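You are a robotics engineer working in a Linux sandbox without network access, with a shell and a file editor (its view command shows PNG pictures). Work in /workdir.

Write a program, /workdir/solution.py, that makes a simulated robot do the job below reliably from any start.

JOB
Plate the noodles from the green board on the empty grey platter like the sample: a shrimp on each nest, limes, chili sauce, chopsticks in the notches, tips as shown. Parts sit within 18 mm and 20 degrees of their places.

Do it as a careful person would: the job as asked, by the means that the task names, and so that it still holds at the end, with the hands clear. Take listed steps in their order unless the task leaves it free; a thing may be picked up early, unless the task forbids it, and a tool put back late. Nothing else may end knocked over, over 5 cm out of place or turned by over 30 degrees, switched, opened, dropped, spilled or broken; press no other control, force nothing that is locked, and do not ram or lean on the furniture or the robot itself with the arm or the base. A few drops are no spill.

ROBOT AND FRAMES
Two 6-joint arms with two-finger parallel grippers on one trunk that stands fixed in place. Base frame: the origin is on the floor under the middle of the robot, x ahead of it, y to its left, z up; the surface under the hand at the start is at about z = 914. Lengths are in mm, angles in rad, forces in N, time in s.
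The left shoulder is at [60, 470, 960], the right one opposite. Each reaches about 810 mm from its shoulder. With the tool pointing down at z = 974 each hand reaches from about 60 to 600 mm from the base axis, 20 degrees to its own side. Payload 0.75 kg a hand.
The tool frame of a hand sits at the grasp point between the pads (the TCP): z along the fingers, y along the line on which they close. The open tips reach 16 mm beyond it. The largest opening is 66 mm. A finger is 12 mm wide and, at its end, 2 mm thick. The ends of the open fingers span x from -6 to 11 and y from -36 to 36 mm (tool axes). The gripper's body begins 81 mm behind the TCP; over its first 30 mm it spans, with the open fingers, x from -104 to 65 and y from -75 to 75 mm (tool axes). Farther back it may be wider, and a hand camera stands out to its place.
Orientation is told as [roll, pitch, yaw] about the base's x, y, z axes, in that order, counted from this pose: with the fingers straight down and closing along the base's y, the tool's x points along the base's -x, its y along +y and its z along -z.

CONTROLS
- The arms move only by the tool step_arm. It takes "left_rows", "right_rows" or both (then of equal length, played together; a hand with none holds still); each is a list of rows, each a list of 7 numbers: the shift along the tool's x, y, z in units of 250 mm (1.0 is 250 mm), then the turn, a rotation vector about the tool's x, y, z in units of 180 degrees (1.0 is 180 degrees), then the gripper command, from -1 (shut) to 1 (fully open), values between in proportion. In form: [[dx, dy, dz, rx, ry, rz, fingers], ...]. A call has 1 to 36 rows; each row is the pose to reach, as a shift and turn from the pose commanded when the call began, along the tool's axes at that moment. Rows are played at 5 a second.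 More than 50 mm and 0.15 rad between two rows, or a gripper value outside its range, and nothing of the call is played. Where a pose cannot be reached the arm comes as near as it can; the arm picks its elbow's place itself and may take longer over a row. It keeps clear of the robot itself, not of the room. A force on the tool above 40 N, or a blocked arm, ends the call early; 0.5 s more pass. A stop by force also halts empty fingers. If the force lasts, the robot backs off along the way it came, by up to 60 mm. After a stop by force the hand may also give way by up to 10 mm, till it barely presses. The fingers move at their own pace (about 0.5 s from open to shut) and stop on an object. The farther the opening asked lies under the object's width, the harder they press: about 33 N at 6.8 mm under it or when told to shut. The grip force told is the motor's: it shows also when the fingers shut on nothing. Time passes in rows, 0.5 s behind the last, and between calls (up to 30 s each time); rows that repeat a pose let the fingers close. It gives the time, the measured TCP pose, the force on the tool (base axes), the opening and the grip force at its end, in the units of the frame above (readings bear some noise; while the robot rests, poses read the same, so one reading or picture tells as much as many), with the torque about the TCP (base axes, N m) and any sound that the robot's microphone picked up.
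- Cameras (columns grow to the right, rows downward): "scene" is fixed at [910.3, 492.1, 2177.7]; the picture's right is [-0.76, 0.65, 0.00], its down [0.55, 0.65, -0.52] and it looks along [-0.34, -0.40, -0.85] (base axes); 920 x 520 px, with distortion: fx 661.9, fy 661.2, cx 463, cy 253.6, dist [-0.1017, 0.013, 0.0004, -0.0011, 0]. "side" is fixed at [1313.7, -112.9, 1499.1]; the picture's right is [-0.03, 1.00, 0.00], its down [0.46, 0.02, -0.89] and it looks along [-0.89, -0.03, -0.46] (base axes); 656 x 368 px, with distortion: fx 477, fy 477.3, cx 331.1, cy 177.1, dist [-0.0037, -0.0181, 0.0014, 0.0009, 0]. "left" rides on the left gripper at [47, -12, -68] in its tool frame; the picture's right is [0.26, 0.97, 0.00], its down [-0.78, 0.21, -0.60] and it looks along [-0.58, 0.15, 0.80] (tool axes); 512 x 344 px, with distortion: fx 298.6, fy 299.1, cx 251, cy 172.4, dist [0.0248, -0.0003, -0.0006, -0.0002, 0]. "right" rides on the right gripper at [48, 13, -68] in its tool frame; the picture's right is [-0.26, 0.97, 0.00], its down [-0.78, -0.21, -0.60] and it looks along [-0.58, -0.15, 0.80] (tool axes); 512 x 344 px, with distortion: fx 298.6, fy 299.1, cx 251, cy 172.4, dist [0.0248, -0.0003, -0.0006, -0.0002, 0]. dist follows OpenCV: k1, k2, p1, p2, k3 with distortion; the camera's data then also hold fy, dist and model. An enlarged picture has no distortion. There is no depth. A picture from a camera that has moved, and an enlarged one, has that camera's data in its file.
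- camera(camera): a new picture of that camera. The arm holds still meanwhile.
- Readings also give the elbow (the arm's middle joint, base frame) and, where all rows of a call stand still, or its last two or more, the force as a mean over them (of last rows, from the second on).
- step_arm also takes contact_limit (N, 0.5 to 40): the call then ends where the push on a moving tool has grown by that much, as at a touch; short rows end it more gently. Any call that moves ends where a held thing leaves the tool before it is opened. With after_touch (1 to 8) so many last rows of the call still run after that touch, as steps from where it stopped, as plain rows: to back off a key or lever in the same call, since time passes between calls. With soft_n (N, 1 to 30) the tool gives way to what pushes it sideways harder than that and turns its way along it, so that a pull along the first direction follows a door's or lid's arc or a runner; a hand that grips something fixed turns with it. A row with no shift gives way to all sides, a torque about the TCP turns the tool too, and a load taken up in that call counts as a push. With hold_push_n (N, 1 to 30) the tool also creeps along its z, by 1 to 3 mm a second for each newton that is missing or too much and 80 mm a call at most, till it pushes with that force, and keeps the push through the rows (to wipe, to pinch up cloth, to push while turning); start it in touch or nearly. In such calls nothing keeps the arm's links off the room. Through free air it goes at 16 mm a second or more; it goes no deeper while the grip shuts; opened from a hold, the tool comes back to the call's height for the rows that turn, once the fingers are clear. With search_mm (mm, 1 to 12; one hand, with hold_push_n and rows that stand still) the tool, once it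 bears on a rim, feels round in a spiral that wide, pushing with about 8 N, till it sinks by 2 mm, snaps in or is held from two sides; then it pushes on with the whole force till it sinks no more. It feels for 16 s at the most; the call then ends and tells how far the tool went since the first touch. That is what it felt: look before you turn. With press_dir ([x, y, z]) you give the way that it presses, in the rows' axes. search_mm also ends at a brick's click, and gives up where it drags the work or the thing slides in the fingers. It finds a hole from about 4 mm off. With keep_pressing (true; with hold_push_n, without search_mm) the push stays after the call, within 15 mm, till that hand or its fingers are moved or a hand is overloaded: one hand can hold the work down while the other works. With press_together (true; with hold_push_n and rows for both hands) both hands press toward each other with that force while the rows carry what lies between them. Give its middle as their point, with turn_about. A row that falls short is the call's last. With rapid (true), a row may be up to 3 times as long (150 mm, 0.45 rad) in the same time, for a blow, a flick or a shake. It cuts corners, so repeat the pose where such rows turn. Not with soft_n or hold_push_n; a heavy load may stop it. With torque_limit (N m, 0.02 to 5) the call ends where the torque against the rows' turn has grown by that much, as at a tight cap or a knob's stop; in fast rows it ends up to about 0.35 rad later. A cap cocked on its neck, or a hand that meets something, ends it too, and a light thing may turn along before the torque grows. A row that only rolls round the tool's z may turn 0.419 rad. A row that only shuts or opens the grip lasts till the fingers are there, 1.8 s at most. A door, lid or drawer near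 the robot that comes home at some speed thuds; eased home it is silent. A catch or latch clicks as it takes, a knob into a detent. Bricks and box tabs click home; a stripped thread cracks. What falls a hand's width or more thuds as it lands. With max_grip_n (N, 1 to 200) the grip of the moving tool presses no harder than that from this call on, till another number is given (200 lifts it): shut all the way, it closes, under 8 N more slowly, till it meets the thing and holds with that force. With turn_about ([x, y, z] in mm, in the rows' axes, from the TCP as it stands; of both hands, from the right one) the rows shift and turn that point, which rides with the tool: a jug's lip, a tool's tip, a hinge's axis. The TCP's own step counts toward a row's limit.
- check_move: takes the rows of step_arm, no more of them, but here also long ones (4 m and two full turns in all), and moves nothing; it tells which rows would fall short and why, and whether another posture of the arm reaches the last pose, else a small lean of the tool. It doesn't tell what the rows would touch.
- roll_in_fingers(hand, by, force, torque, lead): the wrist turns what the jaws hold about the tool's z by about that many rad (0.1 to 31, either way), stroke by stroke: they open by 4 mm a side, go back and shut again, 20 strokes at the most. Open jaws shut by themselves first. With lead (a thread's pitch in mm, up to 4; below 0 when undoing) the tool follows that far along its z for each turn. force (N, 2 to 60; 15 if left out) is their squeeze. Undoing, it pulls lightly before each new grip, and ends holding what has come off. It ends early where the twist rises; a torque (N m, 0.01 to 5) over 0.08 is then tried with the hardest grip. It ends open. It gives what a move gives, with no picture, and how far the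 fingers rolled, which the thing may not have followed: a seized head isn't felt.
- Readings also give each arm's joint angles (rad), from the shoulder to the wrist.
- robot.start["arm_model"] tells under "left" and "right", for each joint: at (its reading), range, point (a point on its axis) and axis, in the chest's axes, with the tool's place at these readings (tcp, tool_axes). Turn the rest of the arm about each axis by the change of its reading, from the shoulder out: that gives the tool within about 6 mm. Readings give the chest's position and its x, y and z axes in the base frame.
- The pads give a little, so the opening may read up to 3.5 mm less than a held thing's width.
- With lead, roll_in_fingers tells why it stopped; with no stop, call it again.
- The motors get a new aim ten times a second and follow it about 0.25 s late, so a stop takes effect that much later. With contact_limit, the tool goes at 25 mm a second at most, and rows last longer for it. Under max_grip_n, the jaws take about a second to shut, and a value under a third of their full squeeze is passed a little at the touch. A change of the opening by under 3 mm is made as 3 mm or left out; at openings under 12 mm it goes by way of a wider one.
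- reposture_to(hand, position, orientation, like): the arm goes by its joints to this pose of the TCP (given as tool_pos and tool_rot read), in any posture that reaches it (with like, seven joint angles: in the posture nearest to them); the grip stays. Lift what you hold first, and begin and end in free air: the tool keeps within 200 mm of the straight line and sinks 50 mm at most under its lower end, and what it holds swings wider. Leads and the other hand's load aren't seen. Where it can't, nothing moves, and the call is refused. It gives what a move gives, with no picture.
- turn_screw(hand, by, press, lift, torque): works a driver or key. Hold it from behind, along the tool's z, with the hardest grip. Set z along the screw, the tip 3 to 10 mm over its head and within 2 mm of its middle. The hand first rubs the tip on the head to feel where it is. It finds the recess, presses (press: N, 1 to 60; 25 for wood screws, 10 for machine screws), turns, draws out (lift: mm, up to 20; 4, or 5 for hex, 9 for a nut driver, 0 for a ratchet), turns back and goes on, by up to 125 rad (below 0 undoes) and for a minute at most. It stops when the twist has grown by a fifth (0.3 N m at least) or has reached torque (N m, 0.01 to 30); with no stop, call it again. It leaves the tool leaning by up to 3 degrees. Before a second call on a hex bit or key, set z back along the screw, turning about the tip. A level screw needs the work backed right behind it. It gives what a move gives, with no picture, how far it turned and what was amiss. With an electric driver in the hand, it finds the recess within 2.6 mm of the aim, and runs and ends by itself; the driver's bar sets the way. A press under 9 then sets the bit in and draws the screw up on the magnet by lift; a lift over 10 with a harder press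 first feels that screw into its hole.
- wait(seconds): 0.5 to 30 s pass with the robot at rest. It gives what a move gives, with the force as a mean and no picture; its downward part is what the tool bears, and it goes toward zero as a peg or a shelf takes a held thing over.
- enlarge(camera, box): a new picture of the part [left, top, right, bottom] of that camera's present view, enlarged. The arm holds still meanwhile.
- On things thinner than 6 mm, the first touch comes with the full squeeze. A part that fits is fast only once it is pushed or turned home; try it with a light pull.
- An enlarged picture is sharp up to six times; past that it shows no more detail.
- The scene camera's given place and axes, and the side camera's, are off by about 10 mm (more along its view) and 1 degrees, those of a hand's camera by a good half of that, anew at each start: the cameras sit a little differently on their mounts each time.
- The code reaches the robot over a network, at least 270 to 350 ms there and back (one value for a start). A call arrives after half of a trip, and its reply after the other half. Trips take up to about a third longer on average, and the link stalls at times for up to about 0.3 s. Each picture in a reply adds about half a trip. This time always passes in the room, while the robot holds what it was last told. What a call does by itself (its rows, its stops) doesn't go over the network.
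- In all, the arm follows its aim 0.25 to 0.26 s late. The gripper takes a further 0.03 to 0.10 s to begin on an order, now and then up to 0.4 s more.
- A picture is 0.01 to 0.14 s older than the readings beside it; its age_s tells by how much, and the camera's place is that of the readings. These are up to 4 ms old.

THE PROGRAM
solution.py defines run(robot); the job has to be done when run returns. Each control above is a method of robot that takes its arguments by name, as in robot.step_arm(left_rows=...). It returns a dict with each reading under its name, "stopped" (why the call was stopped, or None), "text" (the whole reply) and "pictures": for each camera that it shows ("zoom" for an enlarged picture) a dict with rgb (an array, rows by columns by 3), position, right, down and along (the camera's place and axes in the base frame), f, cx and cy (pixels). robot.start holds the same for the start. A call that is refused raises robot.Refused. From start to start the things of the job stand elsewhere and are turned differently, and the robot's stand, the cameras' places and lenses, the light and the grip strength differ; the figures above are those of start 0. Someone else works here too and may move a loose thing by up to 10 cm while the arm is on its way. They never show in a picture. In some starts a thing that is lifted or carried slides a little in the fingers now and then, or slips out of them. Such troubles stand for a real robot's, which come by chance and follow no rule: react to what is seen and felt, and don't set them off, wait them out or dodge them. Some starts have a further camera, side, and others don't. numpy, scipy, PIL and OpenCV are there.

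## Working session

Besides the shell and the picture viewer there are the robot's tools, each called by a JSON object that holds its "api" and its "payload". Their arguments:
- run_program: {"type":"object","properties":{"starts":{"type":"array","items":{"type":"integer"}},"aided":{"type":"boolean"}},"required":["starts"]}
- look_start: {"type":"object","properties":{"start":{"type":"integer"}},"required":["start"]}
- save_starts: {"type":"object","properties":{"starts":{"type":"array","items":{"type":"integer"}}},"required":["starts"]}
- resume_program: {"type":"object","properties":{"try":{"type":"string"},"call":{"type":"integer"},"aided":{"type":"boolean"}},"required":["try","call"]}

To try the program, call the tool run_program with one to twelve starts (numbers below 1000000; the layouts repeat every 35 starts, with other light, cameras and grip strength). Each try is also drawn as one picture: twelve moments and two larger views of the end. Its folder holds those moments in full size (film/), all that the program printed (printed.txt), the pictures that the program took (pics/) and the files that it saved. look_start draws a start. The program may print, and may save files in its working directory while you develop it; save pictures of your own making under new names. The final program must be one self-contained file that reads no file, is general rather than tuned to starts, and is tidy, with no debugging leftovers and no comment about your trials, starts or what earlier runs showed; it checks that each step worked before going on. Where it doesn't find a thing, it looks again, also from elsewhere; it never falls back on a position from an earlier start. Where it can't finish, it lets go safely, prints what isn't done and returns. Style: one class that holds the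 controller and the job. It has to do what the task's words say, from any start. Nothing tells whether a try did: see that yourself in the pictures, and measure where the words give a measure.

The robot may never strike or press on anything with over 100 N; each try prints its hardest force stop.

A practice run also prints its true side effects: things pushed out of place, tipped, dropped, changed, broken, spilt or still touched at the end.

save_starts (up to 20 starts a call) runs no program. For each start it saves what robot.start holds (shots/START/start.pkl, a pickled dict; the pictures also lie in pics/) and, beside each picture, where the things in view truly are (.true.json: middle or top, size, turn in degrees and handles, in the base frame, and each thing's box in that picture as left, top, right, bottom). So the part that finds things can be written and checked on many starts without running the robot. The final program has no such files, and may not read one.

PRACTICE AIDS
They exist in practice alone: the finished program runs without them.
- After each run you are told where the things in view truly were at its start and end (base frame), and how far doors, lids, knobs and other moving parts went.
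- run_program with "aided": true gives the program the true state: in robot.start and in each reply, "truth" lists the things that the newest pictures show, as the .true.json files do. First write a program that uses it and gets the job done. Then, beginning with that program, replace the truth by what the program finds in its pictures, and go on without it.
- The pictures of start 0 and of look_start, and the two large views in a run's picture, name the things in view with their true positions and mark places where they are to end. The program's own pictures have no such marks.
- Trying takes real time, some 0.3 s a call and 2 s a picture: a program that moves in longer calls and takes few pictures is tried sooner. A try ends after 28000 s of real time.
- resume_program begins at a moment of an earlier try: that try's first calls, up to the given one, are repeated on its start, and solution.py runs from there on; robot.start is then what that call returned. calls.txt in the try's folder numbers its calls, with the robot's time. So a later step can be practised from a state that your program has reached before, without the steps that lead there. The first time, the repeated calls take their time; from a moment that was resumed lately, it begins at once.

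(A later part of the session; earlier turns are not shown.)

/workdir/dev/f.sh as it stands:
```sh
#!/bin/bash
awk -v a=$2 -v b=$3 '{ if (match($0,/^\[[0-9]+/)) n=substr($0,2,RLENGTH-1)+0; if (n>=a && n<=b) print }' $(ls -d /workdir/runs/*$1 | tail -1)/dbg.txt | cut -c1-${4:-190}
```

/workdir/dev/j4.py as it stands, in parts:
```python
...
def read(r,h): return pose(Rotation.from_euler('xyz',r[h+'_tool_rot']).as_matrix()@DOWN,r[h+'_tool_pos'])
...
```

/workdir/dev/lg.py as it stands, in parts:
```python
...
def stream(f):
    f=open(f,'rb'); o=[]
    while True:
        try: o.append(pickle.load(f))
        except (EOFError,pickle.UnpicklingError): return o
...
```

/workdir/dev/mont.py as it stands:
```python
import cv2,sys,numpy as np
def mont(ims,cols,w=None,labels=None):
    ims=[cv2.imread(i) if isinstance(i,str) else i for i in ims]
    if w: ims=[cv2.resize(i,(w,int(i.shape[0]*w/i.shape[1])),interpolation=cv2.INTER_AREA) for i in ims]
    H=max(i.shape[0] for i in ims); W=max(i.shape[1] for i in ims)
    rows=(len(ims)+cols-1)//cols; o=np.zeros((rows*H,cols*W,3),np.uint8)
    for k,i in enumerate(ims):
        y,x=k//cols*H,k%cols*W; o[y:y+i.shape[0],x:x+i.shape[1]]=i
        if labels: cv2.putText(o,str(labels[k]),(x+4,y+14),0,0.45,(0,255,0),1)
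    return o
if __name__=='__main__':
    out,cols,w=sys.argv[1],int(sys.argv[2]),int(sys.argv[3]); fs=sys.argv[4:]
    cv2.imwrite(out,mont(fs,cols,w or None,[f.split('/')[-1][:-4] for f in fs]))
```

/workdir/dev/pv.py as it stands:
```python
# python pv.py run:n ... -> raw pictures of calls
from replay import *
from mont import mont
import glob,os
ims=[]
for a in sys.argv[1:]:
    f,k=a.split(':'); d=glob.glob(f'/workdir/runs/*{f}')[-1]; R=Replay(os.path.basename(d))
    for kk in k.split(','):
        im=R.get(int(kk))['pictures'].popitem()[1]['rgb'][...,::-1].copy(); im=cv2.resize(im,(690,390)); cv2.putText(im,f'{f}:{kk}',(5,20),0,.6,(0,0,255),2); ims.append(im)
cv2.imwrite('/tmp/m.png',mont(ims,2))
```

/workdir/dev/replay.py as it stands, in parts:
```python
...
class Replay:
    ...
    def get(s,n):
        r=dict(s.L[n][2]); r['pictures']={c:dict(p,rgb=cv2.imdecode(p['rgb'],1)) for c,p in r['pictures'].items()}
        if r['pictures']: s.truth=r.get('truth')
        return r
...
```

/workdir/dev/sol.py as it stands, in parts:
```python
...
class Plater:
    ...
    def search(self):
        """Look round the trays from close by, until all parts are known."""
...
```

{"api": "run_program", "payload": {"starts": [671,679,681,691,706,714,716,726], "aided": true}}

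```text
start 671: the program ran to its end; ended at 1078 s after 433 calls; force stops 0; side effects: none; picture: runs/035_start671/film.png
truly, at the start (base frame, mm): oblong platter middle [521.0, -97.0, 923.0], turned -166.0 degrees; noodle nest middle [590.0, 333.0, 939.0], turned -97.0 degrees; noodle nest middle [579.0, 246.0, 939.0], turned -97.0 degrees; noodle nest middle [360.0, 281.0, 935.0], turned -92.0 degrees; jumbo shrimp middle [631.0, 408.0, 926.0], turned 172.0 degrees; jumbo shrimp middle [504.0, 273.0, 931.0], turned -27.0 degrees; jumbo shrimp middle [495.0, 199.0, 931.0], turned 43.0 degrees; lime wedge middle [595.0, 92.0, 934.0], turned -15.0 degrees; lime wedge middle [582.0, 179.0, 934.0], turned -152.0 degrees; chili sauce dish middle [390.0, 71.0, 932.0], turned 9.0 degrees; red chopstick middle [449.0, 280.0, 942.0], turned 173.0 degrees; red chopstick middle [413.0, 284.0, 942.0], turned 173.0 degrees; garnish board middle [499.0, 238.0, 926.0], turned -97.0 degrees
truly, at the end (base frame, mm): oblong platter middle [521.0, -97.0, 923.0], turned -166.0 degrees; noodle nest middle [498.0, -140.0, 935.0], turned 169.0 degrees; noodle nest middle [632.0, -111.0, 935.0], turned -167.0 degrees; noodle nest middle [569.0, -124.0, 935.0], turned -6.0 degrees; jumbo shrimp middle [499.0, -141.0, 957.0], turned -144.0 degrees; jumbo shrimp middle [570.0, -122.0, 957.0], turned -150.0 degrees; jumbo shrimp middle [631.0, -108.0, 957.0], turned -145.0 degrees; lime wedge middle [546.0, -47.0, 930.0], turned -164.0 degrees; lime wedge middle [610.0, -35.0, 930.0], turned -170.0 degrees; chili sauce dish middle [472.0, -67.0, 931.0], turned 26.0 degrees; red chopstick middle [391.0, -128.0, 931.0], turned -166.0 degrees; red chopstick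 middle [416.0, -122.0, 931.0], turned -166.0 degrees; sample dish middle [451.0, -451.0, 966.0], turned -90.0 degrees
empty: []

start 679: the program ran to its end; ended at 1127 s after 419 calls; force stops 0; side effects: none; picture: runs/035_start679/film.png
truly, at the start (base frame, mm): oblong platter middle [513.0, -92.0, 923.0], turned -165.0 degrees; noodle nest middle [521.0, 464.0, 939.0], turned -57.0 degrees; noodle nest middle [571.0, 377.0, 937.0], turned -3.0 degrees; noodle nest middle [568.0, 275.0, 939.0], turned 180.0 degrees; jumbo shrimp middle [431.0, 436.0, 931.0], turned -83.0 degrees; jumbo shrimp middle [463.0, 274.0, 931.0], turned 80.0 degrees; jumbo shrimp middle [463.0, 194.0, 931.0], turned 81.0 degrees; lime wedge middle [529.0, 170.0, 934.0], turned -57.0 degrees; lime wedge middle [317.0, 211.0, 931.0], turned 3.0 degrees; chili sauce dish middle [373.0, 132.0, 931.0], turned -147.0 degrees; red chopstick middle [385.0, 355.0, 942.0], turned -173.0 degrees; red chopstick middle [349.0, 351.0, 942.0], turned -173.0 degrees; garnish board middle [444.0, 327.0, 926.0], turned -83.0 degrees
truly, at the end (base frame, mm): oblong platter middle [513.0, -92.0, 923.0], turned -165.0 degrees; noodle nest middle [623.0, -101.0, 935.0], turned -151.0 degrees; noodle nest middle [492.0, -135.0, 935.0], turned -95.0 degrees; noodle nest middle [563.0, -115.0, 935.0], turned 134.0 degrees; jumbo shrimp middle [630.0, -101.0, 957.0], turned -138.0 degrees; jumbo shrimp middle [561.0, -116.0, 957.0], turned -140.0 degrees; jumbo shrimp middle [492.0, -135.0, 957.0], turned -143.0 degrees; lime wedge middle [604.0, -25.0, 930.0], turned -170.0 degrees; lime wedge middle [538.0, -42.0, 930.0], turned -163.0 degrees; chili sauce dish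 middle [463.0, -62.0, 931.0], turned -118.0 degrees; red chopstick middle [409.0, -120.0, 931.0], turned -165.0 degrees; red chopstick middle [383.0, -126.0, 931.0], turned -164.0 degrees; sample dish middle [461.0, -482.0, 966.0], turned -92.0 degrees
empty: []

start 681: the program ran to its end; ended at 1134 s after 461 calls; force stops 0; side effects: none; picture: runs/035_start681/film.png
truly, at the start (base frame, mm): oblong platter middle [526.0, -71.0, 923.0], turned -165.0 degrees; noodle nest middle [457.0, 483.0, 935.0], turned -115.0 degrees; noodle nest middle [562.0, 340.0, 939.0], turned -76.0 degrees; noodle nest middle [547.0, 175.0, 939.0], turned -2.0 degrees; jumbo shrimp middle [457.0, 406.0, 931.0], turned -88.0 degrees; jumbo shrimp middle [471.0, 246.0, 931.0], turned 6.0 degrees; jumbo shrimp middle [579.0, 257.0, 931.0], turned 116.0 degrees; lime wedge middle [536.0, 403.0, 934.0], turned -176.0 degrees; lime wedge middle [464.0, 172.0, 934.0], turned 2.0 degrees; chili sauce dish middle [373.0, 169.0, 935.0], turned -155.0 degrees; red chopstick middle [405.0, 329.0, 942.0], turned -178.0 degrees; red chopstick middle [369.0, 328.0, 942.0], turned -178.0 degrees; garnish board middle [461.0, 296.0, 926.0], turned -88.0 degrees
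truly, at the end (base frame, mm): oblong platter middle [526.0, -71.0, 923.0], turned -165.0 degrees; noodle nest middle [504.0, -114.0, 935.0], turned 82.0 degrees; noodle nest middle [638.0, -83.0, 935.0], turned -133.0 degrees; noodle nest middle [574.0, -95.0, 935.0], turned -35.0 degrees; jumbo shrimp middle [641.0, -82.0, 957.0], turned -141.0 degrees; jumbo shrimp middle [573.0, -96.0, 957.0], turned -138.0 degrees; jumbo shrimp middle [507.0, -114.0, 957.0], turned -145.0 degrees; lime wedge middle [550.0, -25.0, 930.0], turned -165.0 degrees; lime wedge middle [615.0, -8.0, 930.0], turned -171.0 degrees; chili sauce dish middle [477.0, -42.0, 931.0], turned -163.0 degrees; red chopstick middle [421.0, -92.0, 931.0], turned -165.0 degrees; red chopstick middle [395.0, -102.0, 931.0], turned -165.0 degrees
empty: []

start 691: the program ran to its end; ended at 1031 s after 390 calls; force stops 0; side effects: none; picture: runs/035_start691/film.png
truly, at the start (base frame, mm): oblong platter middle [502.0, -53.0, 923.0], turned -164.0 degrees; noodle nest middle [630.0, 485.0, 939.0], turned -58.0 degrees; noodle nest middle [573.0, 356.0, 939.0], turned -95.0 degrees; noodle nest middle [623.0, 263.0, 936.0], turned -14.0 degrees; jumbo shrimp middle [511.0, 521.0, 927.0], turned 70.0 degrees; jumbo shrimp middle [605.0, 167.0, 921.0], turned -157.0 degrees; jumbo shrimp middle [498.0, 284.0, 931.0], turned -173.0 degrees; lime wedge middle [542.0, 201.0, 934.0], turned -159.0 degrees; lime wedge middle [352.0, 308.0, 929.0], turned -85.0 degrees; chili sauce dish middle [364.0, 222.0, 935.0], turned 138.0 degrees; red chopstick middle [442.0, 385.0, 942.0], turned 175.0 degrees; red chopstick middle [406.0, 388.0, 942.0], turned 175.0 degrees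; garnish board middle [494.0, 345.0, 926.0], turned -95.0 degrees
truly, at the end (base frame, mm): oblong platter middle [502.0, -53.0, 923.0], turned -164.0 degrees; noodle nest middle [550.0, -75.0, 935.0], turned -123.0 degrees; noodle nest middle [614.0, -61.0, 935.0], turned -159.0 degrees; noodle nest middle [481.0, -93.0, 935.0], turned -60.0 degrees; jumbo shrimp middle [483.0, -94.0, 957.0], turned -143.0 degrees; jumbo shrimp middle [613.0, -61.0, 957.0], turned -138.0 degrees; jumbo shrimp middle [556.0, -80.0, 957.0], turned -146.0 degrees; lime wedge middle [590.0, 24.0, 930.0], turned -164.0 degrees; lime wedge middle [527.0, -5.0, 930.0], turned -164.0 degrees; chili sauce dish middle [452.0, -26.0, 931.0], turned 118.0 degrees; red chopstick middle [373.0, -91.0, 931.0], turned -164.0 degrees; red chopstick middle [396.0, -81.0, 931.0], turned -164.0 degrees
empty: []

start 706: the program ran to its end; ended at 1426 s after 520 calls; force stops 0; side effects: none; picture: runs/035_start706/film.png
truly, at the start (base frame, mm): oblong platter middle [521.0, -97.0, 923.0], turned -166.0 degrees; noodle nest middle [590.0, 333.0, 939.0], turned -97.0 degrees; noodle nest middle [579.0, 246.0, 939.0], turned -97.0 degrees; noodle nest middle [360.0, 281.0, 935.0], turned -92.0 degrees; jumbo shrimp middle [631.0, 408.0, 926.0], turned 172.0 degrees; jumbo shrimp middle [504.0, 273.0, 931.0], turned -27.0 degrees; jumbo shrimp middle [495.0, 199.0, 931.0], turned 43.0 degrees; lime wedge middle [595.0, 92.0, 934.0], turned -15.0 degrees; lime wedge middle [582.0, 179.0, 934.0], turned -152.0 degrees; chili sauce dish middle [390.0, 71.0, 932.0], turned 9.0 degrees; red chopstick middle [449.0, 280.0, 942.0], turned 173.0 degrees; red chopstick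 middle [413.0, 284.0, 942.0], turned 173.0 degrees; garnish board middle [499.0, 238.0, 926.0], turned -97.0 degrees; sample dish middle [451.0, -451.0, 966.0], turned -90.0 degrees
truly, at the end (base frame, mm): oblong platter middle [521.0, -97.0, 923.0], turned -166.0 degrees; noodle nest middle [572.0, -123.0, 935.0], turned -143.0 degrees; noodle nest middle [634.0, -110.0, 935.0], turned -154.0 degrees; noodle nest middle [499.0, -140.0, 935.0], turned -68.0 degrees; jumbo shrimp middle [501.0, -142.0, 956.0], turned 66.0 degrees; jumbo shrimp middle [572.0, -121.0, 957.0], turned -150.0 degrees; jumbo shrimp middle [635.0, -107.0, 957.0], turned -143.0 degrees; lime wedge middle [549.0, -47.0, 930.0], turned -164.0 degrees; lime wedge middle [611.0, -34.0, 930.0], turned -172.0 degrees; chili sauce dish middle [472.0, -68.0, 931.0], turned 5.0 degrees; red chopstick middle [391.0, -128.0, 931.0], turned -166.0 degrees; red chopstick middle [417.0, -121.0, 931.0], turned -165.0 degrees; sample dish middle [451.0, -451.0, 966.0], turned -90.0 degrees
empty: []

start 714: the program ran to its end; ended at 1244 s after 461 calls; force stops 0; side effects: none; picture: runs/035_start714/film.png
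truly, at the start (base frame, mm): oblong platter middle [513.0, -92.0, 923.0], turned -165.0 degrees; noodle nest middle [521.0, 464.0, 939.0], turned -57.0 degrees; noodle nest middle [571.0, 378.0, 937.0], turned -3.0 degrees; noodle nest middle [568.0, 276.0, 939.0], turned 180.0 degrees; jumbo shrimp middle [430.0, 436.0, 931.0], turned -83.0 degrees; jumbo shrimp middle [463.0, 274.0, 931.0], turned 80.0 degrees; jumbo shrimp middle [463.0, 194.0, 931.0], turned 81.0 degrees; lime wedge middle [529.0, 170.0, 934.0], turned -57.0 degrees; lime wedge middle [317.0, 211.0, 931.0], turned 3.0 degrees; chili sauce dish middle [373.0, 132.0, 931.0], turned -147.0 degrees; red chopstick middle [385.0, 355.0, 942.0], turned -173.0 degrees; red chopstick middle [349.0, 351.0, 942.0], turned -173.0 degrees; garnish board middle [444.0, 327.0, 926.0], turned -83.0 degrees
truly, at the end (base frame, mm): oblong platter middle [513.0, -92.0, 923.0], turned -165.0 degrees; noodle nest middle [626.0, -101.0, 935.0], turned -117.0 degrees; noodle nest middle [492.0, -134.0, 935.0], turned -99.0 degrees; noodle nest middle [563.0, -115.0, 935.0], turned 143.0 degrees; jumbo shrimp middle [626.0, -99.0, 957.0], turned -143.0 degrees; jumbo shrimp middle [559.0, -115.0, 956.0], turned 35.0 degrees; jumbo shrimp middle [496.0, -137.0, 957.0], turned -144.0 degrees; lime wedge middle [603.0, -26.0, 930.0], turned -171.0 degrees; lime wedge middle [538.0, -44.0, 930.0], turned -164.0 degrees; chili sauce dish middle [461.0, -62.0, 931.0], turned -120.0 degrees; red chopstick middle [383.0, -126.0, 931.0], turned -165.0 degrees; red chopstick middle [407.0, -119.0, 931.0], turned -165.0 degrees; sample dish middle [461.0, -482.0, 966.0], turned -92.0 degrees
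empty: []

start 716: the program ran to its end; ended at 996 s after 390 calls; force stops 0; side effects: none; picture: runs/035_start716/film.png
truly, at the start (base frame, mm): oblong platter middle [526.0, -71.0, 923.0], turned -165.0 degrees; noodle nest middle [457.0, 483.0, 935.0], turned -115.0 degrees; noodle nest middle [562.0, 340.0, 939.0], turned -76.0 degrees; noodle nest middle [547.0, 175.0, 939.0], turned -2.0 degrees; jumbo shrimp middle [457.0, 406.0, 931.0], turned -88.0 degrees; jumbo shrimp middle [471.0, 246.0, 931.0], turned 6.0 degrees; jumbo shrimp middle [579.0, 257.0, 931.0], turned 116.0 degrees; lime wedge middle [536.0, 403.0, 934.0], turned -176.0 degrees; lime wedge middle [464.0, 172.0, 934.0], turned 2.0 degrees; chili sauce dish middle [373.0, 169.0, 935.0], turned -155.0 degrees; red chopstick middle [405.0, 329.0, 942.0], turned -178.0 degrees; red chopstick middle [369.0, 328.0, 942.0], turned -178.0 degrees; garnish board middle [461.0, 296.0, 926.0], turned -88.0 degrees
truly, at the end (base frame, mm): oblong platter middle [526.0, -71.0, 923.0], turned -165.0 degrees; noodle nest middle [506.0, -112.0, 935.0], turned 94.0 degrees; noodle nest middle [640.0, -81.0, 935.0], turned -133.0 degrees; noodle nest middle [575.0, -95.0, 935.0], turned -36.0 degrees; jumbo shrimp middle [639.0, -79.0, 957.0], turned -134.0 degrees; jumbo shrimp middle [573.0, -94.0, 957.0], turned -140.0 degrees; jumbo shrimp middle [505.0, -114.0, 957.0], turned -144.0 degrees; lime wedge middle [617.0, 4.0, 930.0], turned -158.0 degrees; lime wedge middle [550.0, -27.0, 930.0], turned -158.0 degrees; chili sauce dish middle [478.0, -44.0, 931.0], turned -163.0 degrees; red chopstick middle [422.0, -96.0, 931.0], turned -165.0 degrees; red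 chopstick middle [397.0, -103.0, 931.0], turned -165.0 degrees
empty: []

start 726: the program ran to its end; ended at 1317 s after 529 calls; force stops 0; side effects: sd lime1 on the floor; picture: runs/035_start726/film.png
truly, at the start (base frame, mm): oblong platter middle [502.0, -53.0, 923.0], turned -164.0 degrees; noodle nest middle [630.0, 485.0, 939.0], turned -58.0 degrees; noodle nest middle [573.0, 356.0, 939.0], turned -95.0 degrees; noodle nest middle [623.0, 263.0, 936.0], turned -14.0 degrees; jumbo shrimp middle [511.0, 521.0, 927.0], turned 70.0 degrees; jumbo shrimp middle [605.0, 167.0, 921.0], turned -157.0 degrees; jumbo shrimp middle [498.0, 284.0, 931.0], turned -173.0 degrees; lime wedge middle [542.0, 201.0, 934.0], turned -159.0 degrees; lime wedge middle [352.0, 308.0, 929.0], turned -85.0 degrees; chili sauce dish middle [364.0, 222.0, 935.0], turned 138.0 degrees; red chopstick middle [442.0, 385.0, 942.0], turned 175.0 degrees; red chopstick middle [406.0, 388.0, 942.0], turned 175.0 degrees; garnish board middle [494.0, 345.0, 926.0], turned -95.0 degrees; sample dish middle [549.0, -416.0, 966.0], turned -93.0 degrees
truly, at the end (base frame, mm): oblong platter middle [502.0, -53.0, 923.0], turned -164.0 degrees; noodle nest middle [551.0, -74.0, 935.0], turned -151.0 degrees; noodle nest middle [615.0, -62.0, 935.0], turned -102.0 degrees; noodle nest middle [482.0, -96.0, 935.0], turned -65.0 degrees; jumbo shrimp middle [482.0, -98.0, 957.0], turned -144.0 degrees; jumbo shrimp middle [559.0, -78.0, 957.0], turned -151.0 degrees; jumbo shrimp middle [614.0, -60.0, 957.0], turned -142.0 degrees; lime wedge middle [592.0, 24.0, 930.0], turned -163.0 degrees; lime wedge middle [417.0, 147.0, 5.0], turned 5.0 degrees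; chili sauce dish middle [452.0, -26.0, 931.0], turned 118.0 degrees; red chopstick middle [374.0, -90.0, 931.0], turned -164.0 degrees; red chopstick middle [398.0, -82.0, 931.0], turned -164.0 degrees
empty: ['lime']
```

```bash
cd /workdir/dev; python chk.py 035; python sum.py 035 | cut -c1-520
```

```text
035_start671 OK  nest 13mm, shrimp 12mm/4deg, wedge 12mm/4deg, dish 0mm, chopstick 2mm/0deg
035_start679 OK  nest 12mm, shrimp 6mm/7deg, wedge 7mm/5deg, dish 1mm, chopstick 4mm/1deg
035_start681 OK  nest 12mm, shrimp 9mm/7deg, wedge 11mm/6deg, dish 0mm, chopstick 4mm/0deg
035_start691 OK  nest 11mm, shrimp 12mm/6deg, wedge 10mm/0deg, dish 1mm, chopstick 4mm/0deg
035_start706 BAD nest 11mm, shrimp 8mm/148deg, wedge 10mm/6deg, dish 1mm, chopstick 2mm/1deg
035_start714 BAD nest 10mm, shrimp 9mm/180deg, wedge 9mm/6deg, dish 3mm, chopstick 3mm/0deg
035_start716 OK  nest 9mm, shrimp 9mm/11deg, wedge 9mm/7deg, dish 3mm, chopstick 2mm/0deg
035_start726 BAD nest 11mm, shrimp 10mm/7deg, wedge 186mm/169deg dz925, dish 1mm, chopstick 4mm/0deg
035_start671 cal True vote -2.9 i i 49:neL>7 71:neR4 93:neL>4 114:neR1 132:neL>4 151:neR0 169:shL>10 187:shR7 208:shL>6 226:shR3 245:shL>4 266:shR0 286:liL>11 306:liR8 WRONG 329:liL>6 351:liR3 376:diR1 398:stL3 415:stL3 END [] | xxxxxxxxxxx 1074s] real 1340s
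035_start679 cal True vote -3.6 i i 47:neL>7 64:neR4 87:neL>4 108:neR1 131:neL>3 148:neR0 166:shL>10 185:shR7 203:shL>6 221:shR3 243:shL>3 261:shR1 280:liL>11 298:liR9 319:liL>7 337:liR2 361:diL1 381:stL3 401:stL2 END [] | xxxxxxxxxxx 1123s] real 1384s
035_start681 cal True vote -3.4 i i 46:neL>7 66:neR5 87:neL>4 106:neR2 124:neL>3 142:neR0 160:shL>13 180:shR10 201:shL>7 220:shR4 239:shL>4 258:shR1 280:liL>12 301:liR12 325:liL>6 347:liR3 379:liR3 405:diL2 424:stL2 443:stL2 END [] | xxxxxxxxxxx 1130s] real 1393s
035_start691 cal True vote -2.6 i i 46:neL>7 65:neR4 88:neL>4 108:neR1 127:neL2 WRONG 149:shL>11 lost-sh FAIL 154:shL>11 173:shR8 195:shL5 WRONG 215:shL>6 233:shR1 252:liL5 273:liL~9 i 293:liL4 FAIL 310:liL6 331:diL1 352:stL2 370:stL1 END [] | xxxxxxxxxxx 1026s] real 1273s
035_start706 cal True vote -2.9 i i 45:neL>7 63:neR4 85:neL>4 103:neR1 125:neL>3 DROP@134 lost-di 141:neR0 161:neR0 179:shL>9 197:shR7 217:shL>6 237:shR4 259:shL>4 DROP@267 276:shL>7 DROP@285 292:shL~20 lost-sh 298:shL~20 312:shL~11 325:shL~9 338:shR4 358:liL>10 DROP@367 i 378:liL>14 400:liR8 420:liL>6 441:liR2 460:diR1 482:stL3 503:stL3 END [] | xxxxxxxxxxx 1421s] real 1770s
035_start714 cal True vote -3.6 i i 47:neL>7 68:neR3 91:neL>4 112:neR1 132:neL>3 151:neR0 170:shL>10 188:shR7 208:shL>6 227:shR3 DROP@237 248:shR5 270:shL>3 289:shR1 306:liL>11 328:liR10 350:liL>6 371:liR2 398:diL1 419:stL3 441:stL3 END [] | xxxxxxxxxxx 1239s] real 1551s
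035_start716 cal True vote -3.2 i i 46:neL>7 66:neR5 86:neL>4 104:neR2 125:neL>3 WRONG 146:neR0 165:shL>13 182:shR11 204:shL>7 WRONG 223:shR4 244:shL>4 262:shR1 285:liL8 309:liL6 336:diL2 353:stL2 372:stL2 END [] | xxxxxxxxxxx 992s] real 1277s
035_start726 cal True vote -2.2 i i 45:neL>7 64:neR4 87:neL>4 108:neR2 130:neL2 150:shL>11 169:shR9 189:shL6 209:shL>5 228:shR1 246:liL5 271:liL~7 i 288:liL3 DROP@299 i OVER 311:liL^20 lost-li SEARCH miss[lime] 360:diL1 miss[lime] 382:stL2 miss[lime] 407:stL2 miss[lime] SEARCH miss[lime] SEARCH WRONG miss[lime] SEARCH WRONG miss[lime] END ['lime'] | xxxxxx-xxxx 1317s] real 1615s
```

```bash
cd /workdir/dev; ./f.sh 714 227 272 170 | grep -v "  see \|move . \(6\|8\|3\|42\|10\) "; echo ------; ./f.sh 706 259 360 170 | grep -v "  see \|move . \(6\|8\|3\|42\|10\|5\) \|fingers"
```

```text
[227 628s] PLACES xxx--x----- missing [] real 838s
[227 628s] MOVE shrimp right final cost 3.1 [359.5  29.5 921.6] lean 0 -> [ 568.1 -113.1  957.6] err [-0.2  1.6  0.6] yaw 1 tilt 0/0
[227 628s]   grip w43.5 tilt 32 at [362.1  25.7 930.7]
[228 645s]    move r 36 to [377.1   5.1 971.4] err [-0.2 -0.9  0.2] 0.4 up -0.9 w 55.9 0.0   
        upd shrimp [359.8  27.3 921.6] by 2.5/0 m0.91 e0.69 err [ 0.2 -0.7  0.6] yaw 1 tilt 0/0
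[229 645s]   grip w43.5 tilt 32 at [362.4  23.5 930.7]
[234 655s]    fingers 0.0 -> 43.0 4.3 
[236 658s]    fingers 0.0 -> 42.8 4.5 
[237 662s]    move r 24 to [ 563.5 -111.8  980.5] err [-198.2   63.1  -13.1] 172.1 up 0.5 w 16.2 0.0 stopped in row 12 (right hand): the held thing left the tool; the com
[238 664s]    fingers 0.0 -> 0.0 14.8 
[239 665s]    fingers 0.0 -> 0.0 14.4 
[240 667s]    fingers 54.0 -> 53.7 0.1 
        NEW shrimp [328.1 -14.7 921.6] m0.82 e0.36 err [ 7.3 -0.6  1.6] yaw 169 tilt 0/172
[248 675s] PLACES xxx--x----- missing [] real 947s
[248 675s] MOVE shrimp right final cost 4.7 [327.9 -14.6 921.6] lean 0 -> [ 568.1 -112.8  957.6] err [ 7.2 -0.5  1.6] yaw 169 tilt 0/172
[248 675s]   grip w43.0 tilt 32 at [324.4 -15.1 930.7]
[250 722s]    move r 36 to [299.3 -19.2 971.4] err [-3.   2.   1.7] 0.5 up -1.0 w 53.7 0.1   
        upd shrimp [327.9 -14.4 921.6] by 0.0/0 m0.70 e0.46 err [ 7.2 -0.4  1.6] yaw 169 tilt 0/172
[251 722s]   grip w43.0 tilt 32 at [324.3 -15.  930.7]
[255 731s]    fingers 0.0 -> 39.6 4.7 
[257 734s]    fingers 0.0 -> 39.6 4.0 
[258 739s]    move r 24 to [ 563.  -112.6  980.5] err [ 1.8 -1.4 -1.5] 0.2 up -0.7 w 39.6 4.5   
[259 739s]   held shrimp shift(tool) [-4.5  2.6 -2.1] turn [-0.   1.3  0.1] m0.52 e0.26 err [ 1.  -5.7  1.6] yaw 170 tilt 1/172
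[264 748s]    fingers 50.6 -> 50.3 0.2 
        upd shrimp [ 566.6 -113.2  957.6] by 0.0/0 m0.71 e0.30 err [ 4.3 -1.7  1.6] yaw 178 tilt 0/172
[270 764s] PLACES xxx-xx----- missing [] real 1029s
[270 764s] MOVE shrimp left relay cost 3.3 [465.3 197.2 931.6] lean 0 -> [360.    0.  921.6] err [-0.4 -0.1  0.6] yaw 1 tilt 0/0
[270 764s]   grip w44.0 tilt 8 at [464.2 198.3 942.9]
[271 779s]    move l 36 to [457.7 199.4 990.5] err [-4.6 -0.5 -1.5] 0.5 up 0.0 w 56.4 0.1   
        upd shrimp [464.8 198.1 931.6] by 0.6/1 m0.87 e0.95 err [-0.8  0.4  0.6] yaw 2 tilt 0/0
[272 779s]   grip w44.0 tilt 8 at [463.7 199.2 942.9]
------
[259 694s] PLACES xxx-xx----- missing [] real 883s
[259 694s] MOVE shrimp left relay cost 4.2 [628.7 413.9 926.3] lean 30 -> [420.  -90.  927.6] err [0.1 0.4 0.3] yaw 6 tilt 30/22
[259 694s]   grip w41.0 tilt 14 at [623.3 412.9 940.4]
[260 708s]    move l 36 to [611.7 412.3 987. ] err [ 0.  -2.5 -1.2] 0.4 up -1.4 w 53.1 0.0   
        upd shrimp [627.4 414.3 925.5] by 1.1/0 m0.84 e0.65 err [-0.7  0.7 -0.5] yaw 6 tilt 30/22
[261 708s]   grip w41.0 tilt 14 at [621.9 413.3 939.7]
[267 722s]    move l 24 to [415.9 -83.2 953.4] err [187.  296.3  26.9] 74.9 up 1.3 w 13.2 0.0 stopped in row 14 (left hand): the held thing left the tool; the comma  
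        NEW shrimp [662.4 197.7 921.6] m0.64 e0.54 err [-0.2 -1.   1.6] yaw 164 tilt 0/172
[276 734s] PLACES xxx-xx----- missing [] real 958s
[276 734s] MOVE shrimp left relay cost 6.6 [662.4 197.7 921.6] lean 0 -> [420.  -90.  927.6] err [-0.2 -1.1  1.6] yaw 165 tilt 0/172
[276 734s]   grip w43.0 tilt 32 at [657.4 200.9 933.7]
[277 759s]    move l 36 to [636.1 214.9 974.4] err [-3.4 -4.3 -0.7] 0.5 up -1.1 w 54.8 0.1   
        upd shrimp [662.8 197.6 921.6] by 0.0/0 m0.62 e0.32 err [-0.1 -1.   1.6] yaw 165 tilt 0/172
[278 759s]   grip w43.0 tilt 32 at [657.8 200.8 933.7]
[285 776s]    move l 24 to [418.  -86.2 954.9] err [55.6 39.2  9.4] 5.4 up 1.8 w 17.2 0.0 stopped in row 18 (left hand): the held thing left the tool; the comma  
        NEW shrimp [509.1  -1.5 930. ] m0.81 e0.61 err [ 7.  -2.1 -0. ] yaw -130 tilt 43/141
[292 790s] PLACES xxx-xx----- missing [] real 1016s
[292 790s] MOVE shrimp left shove cost 19.5 [509.1  -1.3 930. ] lean 43 -> [471.1 -55.  948. ] err [ 7. -2. -0.] yaw -130 tilt 43/141
[294 808s]    move l 36 to [482.5  15.7 992.9] err [-1.1 -1.1  0.8] 0.2 up -1.4 w 52.3 0.0   
        LOST shrimp [509.2  -1.1 930. ] m0.51 err [ 7.1 -2.2 -0. ] yaw -130 tilt 43/141
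        NEW shrimp [509.7  -1.3 930. ] m0.85 e0.55 err [ 7.5 -2.4  0. ] yaw -136 tilt 43/141
[298 816s] PLACES xxx-xx----- missing [] real 1050s
[298 816s] MOVE shrimp left shove cost 19.5 [509.6  -1.2 930. ] lean 43 -> [471.6 -55.  948. ] err [ 7.5 -2.2  0. ] yaw -136 tilt 43/141
[300 835s]    move l 36 to [483.   15.8 992.9] err [-0.3 -1.3 -0.2] 0.2 up 0.1 w 52.3 0.0   
        upd shrimp [509.7  -1.2 930. ] by 0.0/0 m0.58 e0.30 err [ 7.6 -2.4  0. ] yaw -136 tilt 43/141
        NEW shrimp [477.   10.7 921.6] m0.63 e0.45 err [ 0.9 -0.2  1.6] yaw 151 tilt 0/172
[312 857s] PLACES xxx-xx----- missing [] real 1116s
[312 857s] MOVE shrimp left shove cost 11.1 [476.9  10.8 921.6] lean 0 -> [435.3  17.9 932.5] err [ 0.9 -0.1  1.6] yaw 151 tilt 0/172
[313 882s]    move l 36 to [472.4  35.7 978.6] err [-2.  -1.2  0.1] 0.1 up -2.1 w 52.3 0.0   
        upd shrimp [476.9  10.7 921.6] by 0.0/0 m0.32 e0.31 err [ 0.9 -0.1  1.6] yaw 151 tilt 0/172
        NEW shrimp [443.4   8.1 921.6] m0.71 e0.35 err [ 2.4 -1.4  1.6] yaw 148 tilt 0/172
[325 901s] PLACES xxx-xx----- missing [] real 1174s
[325 901s] MOVE shrimp left shove cost 8.8 [443.4   8.2 921.6] lean 0 -> [465.1  32.3 934. ] err [ 2.4 -1.3  1.6] yaw 149 tilt 0/172
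[326 927s]    move l 36 to [433.2  19.1 980.2] err [-0.1 -1.2  0.3] 0.1 up -1.4 w 55.2 0.1   
        upd shrimp [443.4   8.3 921.6] by 0.0/0 m0.43 e0.27 err [ 2.5 -1.4  1.6] yaw 149 tilt 0/172
        NEW shrimp [466.6  24.3 921.6] m0.74 e0.42 err [ 2.6 -1.5  1.6] yaw 151 tilt 0/172
[338 946s] PLACES xxx-xx----- missing [] real 1229s
[338 946s] MOVE shrimp right final cost 3.5 [466.5  24.4 921.6] lean 0 -> [ 501.1 -136.   957.6] err [ 2.6 -1.4  1.6] yaw 151 tilt 0/172
[338 946s]   grip w43.5 tilt 32 at [466.7  24.6 933.7]
[340 973s]    move r 36 to [442.6  16.3 974.4] err [ 1.2 -0.9 -2.6] 0.2 up -0.9 w 56.7 0.1   
        upd shrimp [466.2  23.8 921.6] by 0.0/0 m0.41 e0.30 err [ 2.6 -1.3  1.6] yaw 151 tilt 0/172
[341 973s]   grip w43.5 tilt 32 at [466.3  24.  933.7]
[348 988s]    move r 24 to [ 501.4 -136.   983.9] err [ 1.2 -0.4  0.6] 0.2 up -0.9 w 42.0 3.8   
[349 988s]   held shrimp shift(tool) [ 3.3  2.6 -1.4] turn [1.4 0.3 1. ] m0.27 e0.42 err [-0.1  1.7  0.8] yaw 149 tilt 1/172
        upd shrimp [ 500.7 -136.   957.6] by 0.0/0 m0.33 e0.40 err [-0.8  1.7  1.6] yaw 148 tilt 0/172
[358 1004s] PLACES xxxxxx----- missing [] real 1279s
[358 1004s] MOVE lime left relay cost 10.5 [580.7 184.4 934.4] lean 0 -> [435.   30.  924.4] err [-0.1  0.6  0.4] yaw -0 tilt 0/0
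[358 1004s]   grip w52.0 tilt 16 at [579.4 186.8 942.8]
[359 1017s]    move l 36 to [573.2 198.5 989. ] err [-1.3 -2.3 -0.4] 0.3 up -1.3 w 64.3 0.1   
        upd lime [580.6 184.4 934.4] by 0.4/0 m0.95 e0.93 err [-0.2  0.9  0.4] yaw -0 tilt 0/0 lines [0.1, 0.859] 
[360 1017s]   grip w52.0 tilt 16 at [579.4 186.8 942.8]
```

```bash
cd /workdir/dev; ./f.sh 726 271 345 170 | grep -v "  see \|move . \(42\) "
```

```text
[271 682s] PLACES xxxxxx-x--- missing [] real 915s
[271 682s] MOVE lime left shove cost 7.0 [351.6 308.7 928.3] lean 36 -> [323.9 305.8 932.5] err [ 1.4  0.6 -0.7] yaw -0 tilt 36/35
[272 695s]    move l 36 to [355.9 305.8 990.5] err [-0.4 -1.1  1.4] 0.5 up 1.8 w 37.1 0.0   
        upd lime [350.9 308.2 927.1] by 1.9/1 m0.94 e1.00 err [-0.   0.2 -1.9] yaw -0 tilt 35/35
[274 697s]    move l 8 to [355.9 305.8 978.5] err [ 0.8 -1.5  2.2] 0.6 up 2.0 w 37.1 0.0   
[275 699s]    move l 6 to [355.9 305.8 942.5] err [ 1.7 -0.3  2.5] 0.6 up 1.2 w 37.1 0.0   
[276 700s]    move l 6 to [355.9 305.8 942.5] err [ 1.  -0.9  0.9] 0.2 up 0.6 w 37.1 0.1   
[277 701s]    move l 6 to [355.9 305.8 942.5] err [ 1.7 -0.4  0.7] 0.4 up -0.1 w 37.1 0.1   
[278 705s]    move l 5 to [323.9 305.8 932.5] err [ 3.6 -0.8  2.7] 0.2 up 0.1 w 37.1 0.1   
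[279 706s]    move l 5 to [327.5 305.8 932.5] err [1.4 0.2 1.2] 0.2 up 0.3 w 37.1 0.0   
[280 707s]    fingers 37.2 -> 37.1 0.0 
[281 709s]    move l 10 to [328.8 306.1 983.2] err [ 0.8 -0.9 -0.2] 0.2 up -1.5 w 37.1 0.0   
        NEW lime [335.  310.1 924.4] m0.78 e0.88 err [-0.9  1.1  0.4] yaw -0 tilt 0/0
[285 718s] INSPECT lime [335.  310.1 924.4]
[286 729s]    move l 36 to [314.4 319.8 982.3] err [1.1 0.3 1.8] 0.3 up 2.0 w 65.9 0.2   
        upd lime [335.7 309.5 924.4] by 0.9/0 m0.92 e0.91 err [-0.2  0.5  0.4] yaw -0 tilt 0/0 lines [0.098, 0.869] 
[288 735s] PLACES xxxxxx-x--- missing [] real 973s
[288 735s] MOVE lime left final cost 3.4 [335.7 309.5 924.4] lean 0 -> [524.3  -5.8 930.4] err [-0.2  0.5  0.4] yaw -0 tilt 0/0
[288 735s]   grip w52.0 tilt 32 at [328.6 309.1 933. ]
[289 744s]    move l 36 to [303.3 307.4 973.7] err [-1.2 -0.9  0.9] 0.7 up 2.0 w 65.9 0.0   
        upd lime [335.6 309.  924.4] by 0.4/0 m0.96 e0.98 err [-0.3 -0.   0.4] yaw -0 tilt 0/0 lines [0.097, 0.969] 
[290 744s]   grip w52.0 tilt 32 at [328.6 308.5 933. ]
[291 746s]    move l 8 to [309.5 307.2 963.5] err [ 0.2 -1.5  2. ] 0.8 up 1.8 w 65.9 0.0   
[292 748s]    move l 6 to [328.6 308.5 935. ] err [ 0.3 -1.   0.8] 0.5 up 2.1 w 65.9 0.0   
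[293 749s]    move l 3 to [328.6 308.5 932. ] err [ 1.  -1.1  2.1] 0.4 up 1.5 w 65.9 0.0   
[294 750s]    move l 3 to [328.6 308.5 931. ] err [ 1.3 -1.1  2.6] 0.4 up 1.8 w 65.9 0.0   
[295 751s]    move l 3 to [328.6 308.5 930. ] err [ 1.6 -1.3  3.2] 0.4 up 3.7 w 65.9 0.1   
[296 754s]    fingers 35.4 -> 48.3 10.3 
[297 755s]    move l 3 to [331.1 308.8 942.1] err [ 0.3 -1.8 -0. ] 0.3 up -3.0 w 48.2 10.2   
[298 756s]    fingers 35.4 -> 48.2 10.4 
[299 762s]    move l 24 to [522.5  -1.7 953.2] err [-10.   26.6  11.7] 10.0 up 0.4 w 36.5 0.1 stopped in row 24 (left hand): the held thing left the tool; the comma  
[300 764s]    fingers 35.4 -> 36.5 0.1 
[301 765s]    fingers 35.4 -> 36.5 0.2 
[302 766s]    fingers 59.3 -> 59.4 0.0 
[303 768s]    move l 10 to [ 497.4   47.1 1007.1] err [ 2.   0.7 13.8] 1.8 up 0.1 w 59.4 0.1   
        NEW lime [487.8  60.3 924.4] m0.85 e1.00 err [ 1.8 -1.9  5.4] yaw -179 tilt 0/120
[306 775s] INSPECT lime [487.8  60.3 924.4]
[308 790s]    move r 36 to [470.4  31.5 976.7] err [-1.6  2.6  2.8] 0.5 up 0.2 w 65.9 0.0   
        upd lime [487.9  59.9 924.4] by 0.3/1 m0.79 e0.75 err [ 1.9 -2.2  5.4] yaw -179 tilt 0/120 lines [0.004, 0.693] OVERTURNED
[311 804s] PLACES xxxxxx-x--- missing [] real 1049s
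[311 804s] MOVE lime left flip cost 19.8 [487.9  59.9 924.4] lean 0 -> [300.  -60.  924.4] err [ 1.9 -2.2  5.4] yaw -179 tilt 0/120
[311 804s]   grip w52.0 tilt 48 at [487.3  60.7 931.8]
[312 813s]    move l 36 to [465.5  89.  963.9] err [-0.9 -3.6  1.8] 0.5 up 1.8 w 64.3 0.1   
        upd lime [487.9  60.1 924.4] by 0.7/0 m0.88 e1.00 err [ 2.  -1.7  5.4] yaw -180 tilt 0/120
[313 813s]   grip w52.0 tilt 48 at [487.3  60.9 931.8]
[314 815s]    move l 8 to [471.1  82.2 955.9] err [-1.7  0.1 -0.6] 0.5 up 0.8 w 64.3 0.2   
[315 817s]    move l 6 to [487.3  60.9 933.8] err [-1.5  0.  -0.4] 0.4 up -0.2 w 64.3 0.0   
[316 818s]    move l 6 to [487.3  60.9 933.8] err [-0.5 -0.3 -0.6] 0.3 up -0.1 w 64.3 0.0   
[317 819s]    move l 3 to [487.3  60.9 930.8] err [0.8 0.1 0.6] 0.4 up 5.8 w 64.5 0.1   
[318 822s]    fingers 35.4 -> 49.9 11.1 
[319 823s]    move l 3 to [486.5  59.6 940.5] err [ 0.3  1.2 -4.1] 0.5 up -3.5 w 49.8 10.8   
[320 824s]    fingers 35.4 -> 49.8 10.6 
[321 832s]    move l 24 to [288.1 -62.1 942.7] err [-3.1  0.1 -0.6] 0.5 up 0.6 w 49.8 10.4   
[322 832s]   held lime shift(tool) [-0.1  0.1  0.8] turn [ 0. -0.  0.] m0.91 e0.96 err [-5.3 -0.2 -3.7] yaw 180 tilt 90/30
[323 834s]    move l 6 to [288.  -61.6 935.3] err [ 0.  -0.4  0. ] 0.6 up 1.8 w 49.8 10.5   
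[324 835s]    move l 3 to [288.  -61.6 928.3] err [ 0.4 -0.4  0.3] 0.5 up 1.3 w 49.8 10.1   
[325 837s]    fingers 60.9 -> 60.6 0.1 
[326 839s]    move l 10 to [253.8 -68.6 964.6] err [-0.9 -0.7 -1. ] 0.3 up -1.2 w 60.6 0.2   
        LOST lime [300.7 -59.8 924.4] m-0.67 err [-290.6  -83.4   -5.6] yaw -97 tilt 0/0
[334 848s] SEARCH ['lime']
[335 864s]    move l 36 to [ 286.4  482.  1064. ] err [ 1.  -1.8  1.2] 0.4 up 1.2 w 60.6 0.0   
[337 868s]    move l 36 to [ 275.2  376.1 1064. ] err [-0.7 -0.3 -0.3] 0.3 up -1.0 w 60.6 0.1   
[339 872s]    move l 36 to [ 278.9  216.4 1064. ] err [ 1.6  0.9 -1. ] 0.4 up -1.0 w 60.6 0.1   
[341 876s]    move l 36 to [ 472.4  189.6 1064. ] err [ 0.8 -1.   1.4] 0.2 up -1.6 w 60.6 0.1   
[343 882s]    move l 36 to [ 508.9  408.4 1064. ] err [ 1.2  0.8 -0.7] 0.2 up 0.8 w 60.6 0.0   
[345 887s]    move l 36 to [ 487.7  464.5 1064. ] err [-0.3 -0.1 -0.6] 0.4 up 0.9 w 60.6 0.0   
```

```bash
cd /workdir/dev; export OMP_NUM_THREADS=1; cat > dr2.py <<'EOF'
# all slips: where the thing was and where it ended
import sys,re,glob,os,numpy as np,lg
np.set_printoptions(suppress=True,linewidth=200,precision=0)
NAME={'noodle nest':'nest','jumbo shrimp':'shrimp','lime wedge':'lime','chili sauce dish':'dish','red chopstick':'stick'}
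tot={}
for d in sorted(sum([glob.glob(f'/workdir/runs/{a}*') for a in sys.argv[1:]],[])):
    if not os.path.exists(d+'/dbg.txt'): continue
    T=open(d+'/dbg.txt').read().split('\n'); L=None; o=[]; nc=0
    for i,l in enumerate(T):
        if ' MOVE ' in l: kind=l.split()[3]; n0=int(l.split()[0][1:]); nc+=l.split()[5]!='shove'; tot[kind]=tot.get(kind,0)+(l.split()[5]!='shove')
        if ' grip w' in l: g=' '.join(l.split()[3:6])
        if 'held thing left' in l:
            w=l.split(); n=int(w[0][1:]); L=L or lg.stream(d+'/log.pkl'); hand={'l':'left','r':'right'}[w[3]]
            if n>=len(L): continue
            def truth(ks): return {tuple(t['centre']):t for k in ks for t in (L[k][2].get('truth') or []) if NAME.get(t['name'])==kind}
            E=[k for k in range(len(L)) if L[k][0]=='enlarge']; A=truth([k for k in E if k<=n0][-2:]); B=truth([k for k in E if k>n][:2])
            new=[t for c,t in B.items() if all(np.linalg.norm(np.subtract(c,a))>2 for a in A)]; p=np.array(L[n][2][hand+'_tool_pos'])
            o.append(f"  {d[-3:]} {n} {kind} {g} pace{w[4]} row{re.search(r'row (\d+)',l)[1]} z{p[2]:.0f} w{L[n][2][hand+'_gripper_width']} -> "+' '.join(f"d{np.subtract(t['centre'],p)[:2]} z{t['centre'][2]:.0f} tilt{t['tilt']:.0f}" for t in new))
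    if o: print('\n'.join(x for x in o if 'pace3 ' not in x or 'lime' not in x))
print(tot)
EOF
python dr2.py 023 024 025 026 027 028 029 031 034 035 | grep -v '^$' | sort -k3,3 -s; python pv.py 726:322,327,329,312
```

```text
Traceback (most recent call last):
  File "/workdir/dev/dr2.py", line 13, in <module>
    w=l.split(); n=int(w[0][1:]); L=L or lg.stream(d+'/log.pkl'); hand={'l':'left','r':'right'}[w[3]]
                                         ~~~~~~~~~^^^^^^^^^^^^^^
  File "/workdir/dev/lg.py", line 4, in stream
    f=open(f,'rb'); o=[]
FileNotFoundError: [Errno 2] No such file or directory: '/workdir/runs/023_start213/log.pkl'
Traceback (most recent call last):
  File "/workdir/dev/pv.py", line 9, in <module>
    im=R.get(int(kk))['pictures'].popitem()[1]['rgb'][...,::-1].copy(); im=cv2.resize(im,(690,390)); cv2.putText(im,f'{f}:{kk}',(5,20),0,.6,(0,0,255),2); ims.append(im)
       ~~~~~~~~~~~~~~~~~~~~~~~~~~~~~~~~~~^^
KeyError: 'popitem(): dictionary is empty'
```

```bash
cd /workdir/dev; export OMP_NUM_THREADS=1; sed -i "s|if not os.path.exists(d+'/dbg.txt'): continue|if not os.path.exists(d+'/log.pkl'): continue|" dr2.py; python dr2.py 023 024 025 026 027 028 029 031 034 035 | grep -v '^$' | sort -k3,3 -s; ./f.sh 726 326 333 170 | grep see;  python pv.py 726:322,327,329,313
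```

```text
[327 839s]   see left p9 
[329 848s]   see scene p9 
[330 848s]   see scene b10 
[331 848s]   see scene p9 
[332 848s]   see scene b10 
[333 848s]   see scene p9 b10 Traceback (most recent call last):
  File "/workdir/dev/dr2.py", line 13, in <module>
    w=l.split(); n=int(w[0][1:]); L=L or lg.stream(d+'/log.pkl'); hand={'l':'left','r':'right'}[w[3]]
                                                                       ~~~~~~~~~~~~~~~~~~~~~~~~^^^^^^
KeyError: '35.4'
```

```bash
cd /workdir/dev; export OMP_NUM_THREADS=1; sed -i "s|if 'held thing left' in l:|if 'held thing left' in l and ' move ' in l:|" dr2.py; python dr2.py 023 024 025 026 027 028 029 031 034 035 | grep -v '^$' | sort -k3,3 -s
```

```text
{'nest': 385, 'shrimp': 457, 'lime': 340, 'dish': 81, 'stick': 217}
  311 432 dish w51.5 tilt 32 pace24 row11 z952 w24.6 -> d[-2. 35.] z925 tilt0
  288 262 lime w52.0 tilt 16 pace24 row7 z950 w35.1 -> d[34. 38.] z934 tilt0
  299 296 lime w52.0 tilt 16 pace24 row9 z959 w35.0 -> d[13. 27.] z934 tilt0
  420 249 lime w21.5 tilt 8 pace24 row21 z958 w16.2 -> d[-8. -2.] z930 tilt0
  458 246 lime w21.5 tilt 18 pace24 row5 z985 w16.3 -> d[7. 6.] z924 tilt0
  468 257 lime w21.5 tilt 11 pace24 row5 z985 w15.0 -> 
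  468 277 lime w52.0 tilt 0 pace24 row30 z958 w37.5 -> d[-31. -12.] z924 tilt0
  470 305 lime w21.5 tilt 8 pace24 row11 z1002 w13.9 -> d[-17.  32.] z930 tilt124
  659 267 lime w52.0 tilt 40 pace24 row25 z954 w40.6 -> d[14. -8.] z930 tilt0
  659 290 lime w21.5 tilt 8 pace24 row5 z992 w13.5 -> d[11. -4.] z930 tilt0
  706 367 lime w52.0 tilt 16 pace24 row13 z960 w37.4 -> d[ 6. 13.] z934 tilt0
  726 299 lime w52.0 tilt 32 pace24 row24 z967 w36.5 -> d[-24.  43.] z919 tilt120
  299 106 nest w57.0 tilt 16 pace24 row13 z970 w32.9 -> d[31. 22.] z937 tilt25
  306 128 nest w57.0 tilt 20 pace24 row9 z979 w25.0 -> d[14. 78.] z937 tilt23
  321 134 nest w57.0 tilt 24 pace24 row7 z963 w25.3 -> d[-45.  45.] z929 tilt0
  706 134 nest w57.0 tilt 2 pace24 row19 z984 w29.6 -> d[  8. -16.] z941 tilt47
  321 291 shrimp w43.0 tilt 32 pace24 row20 z978 w22.4 -> d[23. 31.] z929 tilt39
  331 147 shrimp w43.0 tilt 40 pace24 row36 z969 w15.0 -> d[5. 1.] z927 tilt0
  331 340 shrimp w43.0 tilt 55 pace3 row3 z976 w40.5 -> d[-1.  2.] z957 tilt0
  401 186 shrimp w43.5 tilt 48 pace24 row19 z990 w23.8 -> d[-9. 14.] z957 tilt0
  660 149 shrimp w43.5 tilt 6 pace3 row3 z952 w25.2 -> d[ 4. -3.] z925 tilt28
  706 267 shrimp w41.0 tilt 14 pace24 row14 z981 w13.2 -> d[59. -9.] z920 tilt172
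  706 285 shrimp w43.0 tilt 32 pace24 row18 z964 w17.2 -> d[30. 54.] z930 tilt141
  714 237 shrimp w43.5 tilt 32 pace24 row12 z968 w16.2 -> d[-47.  38.] z920 tilt172
```

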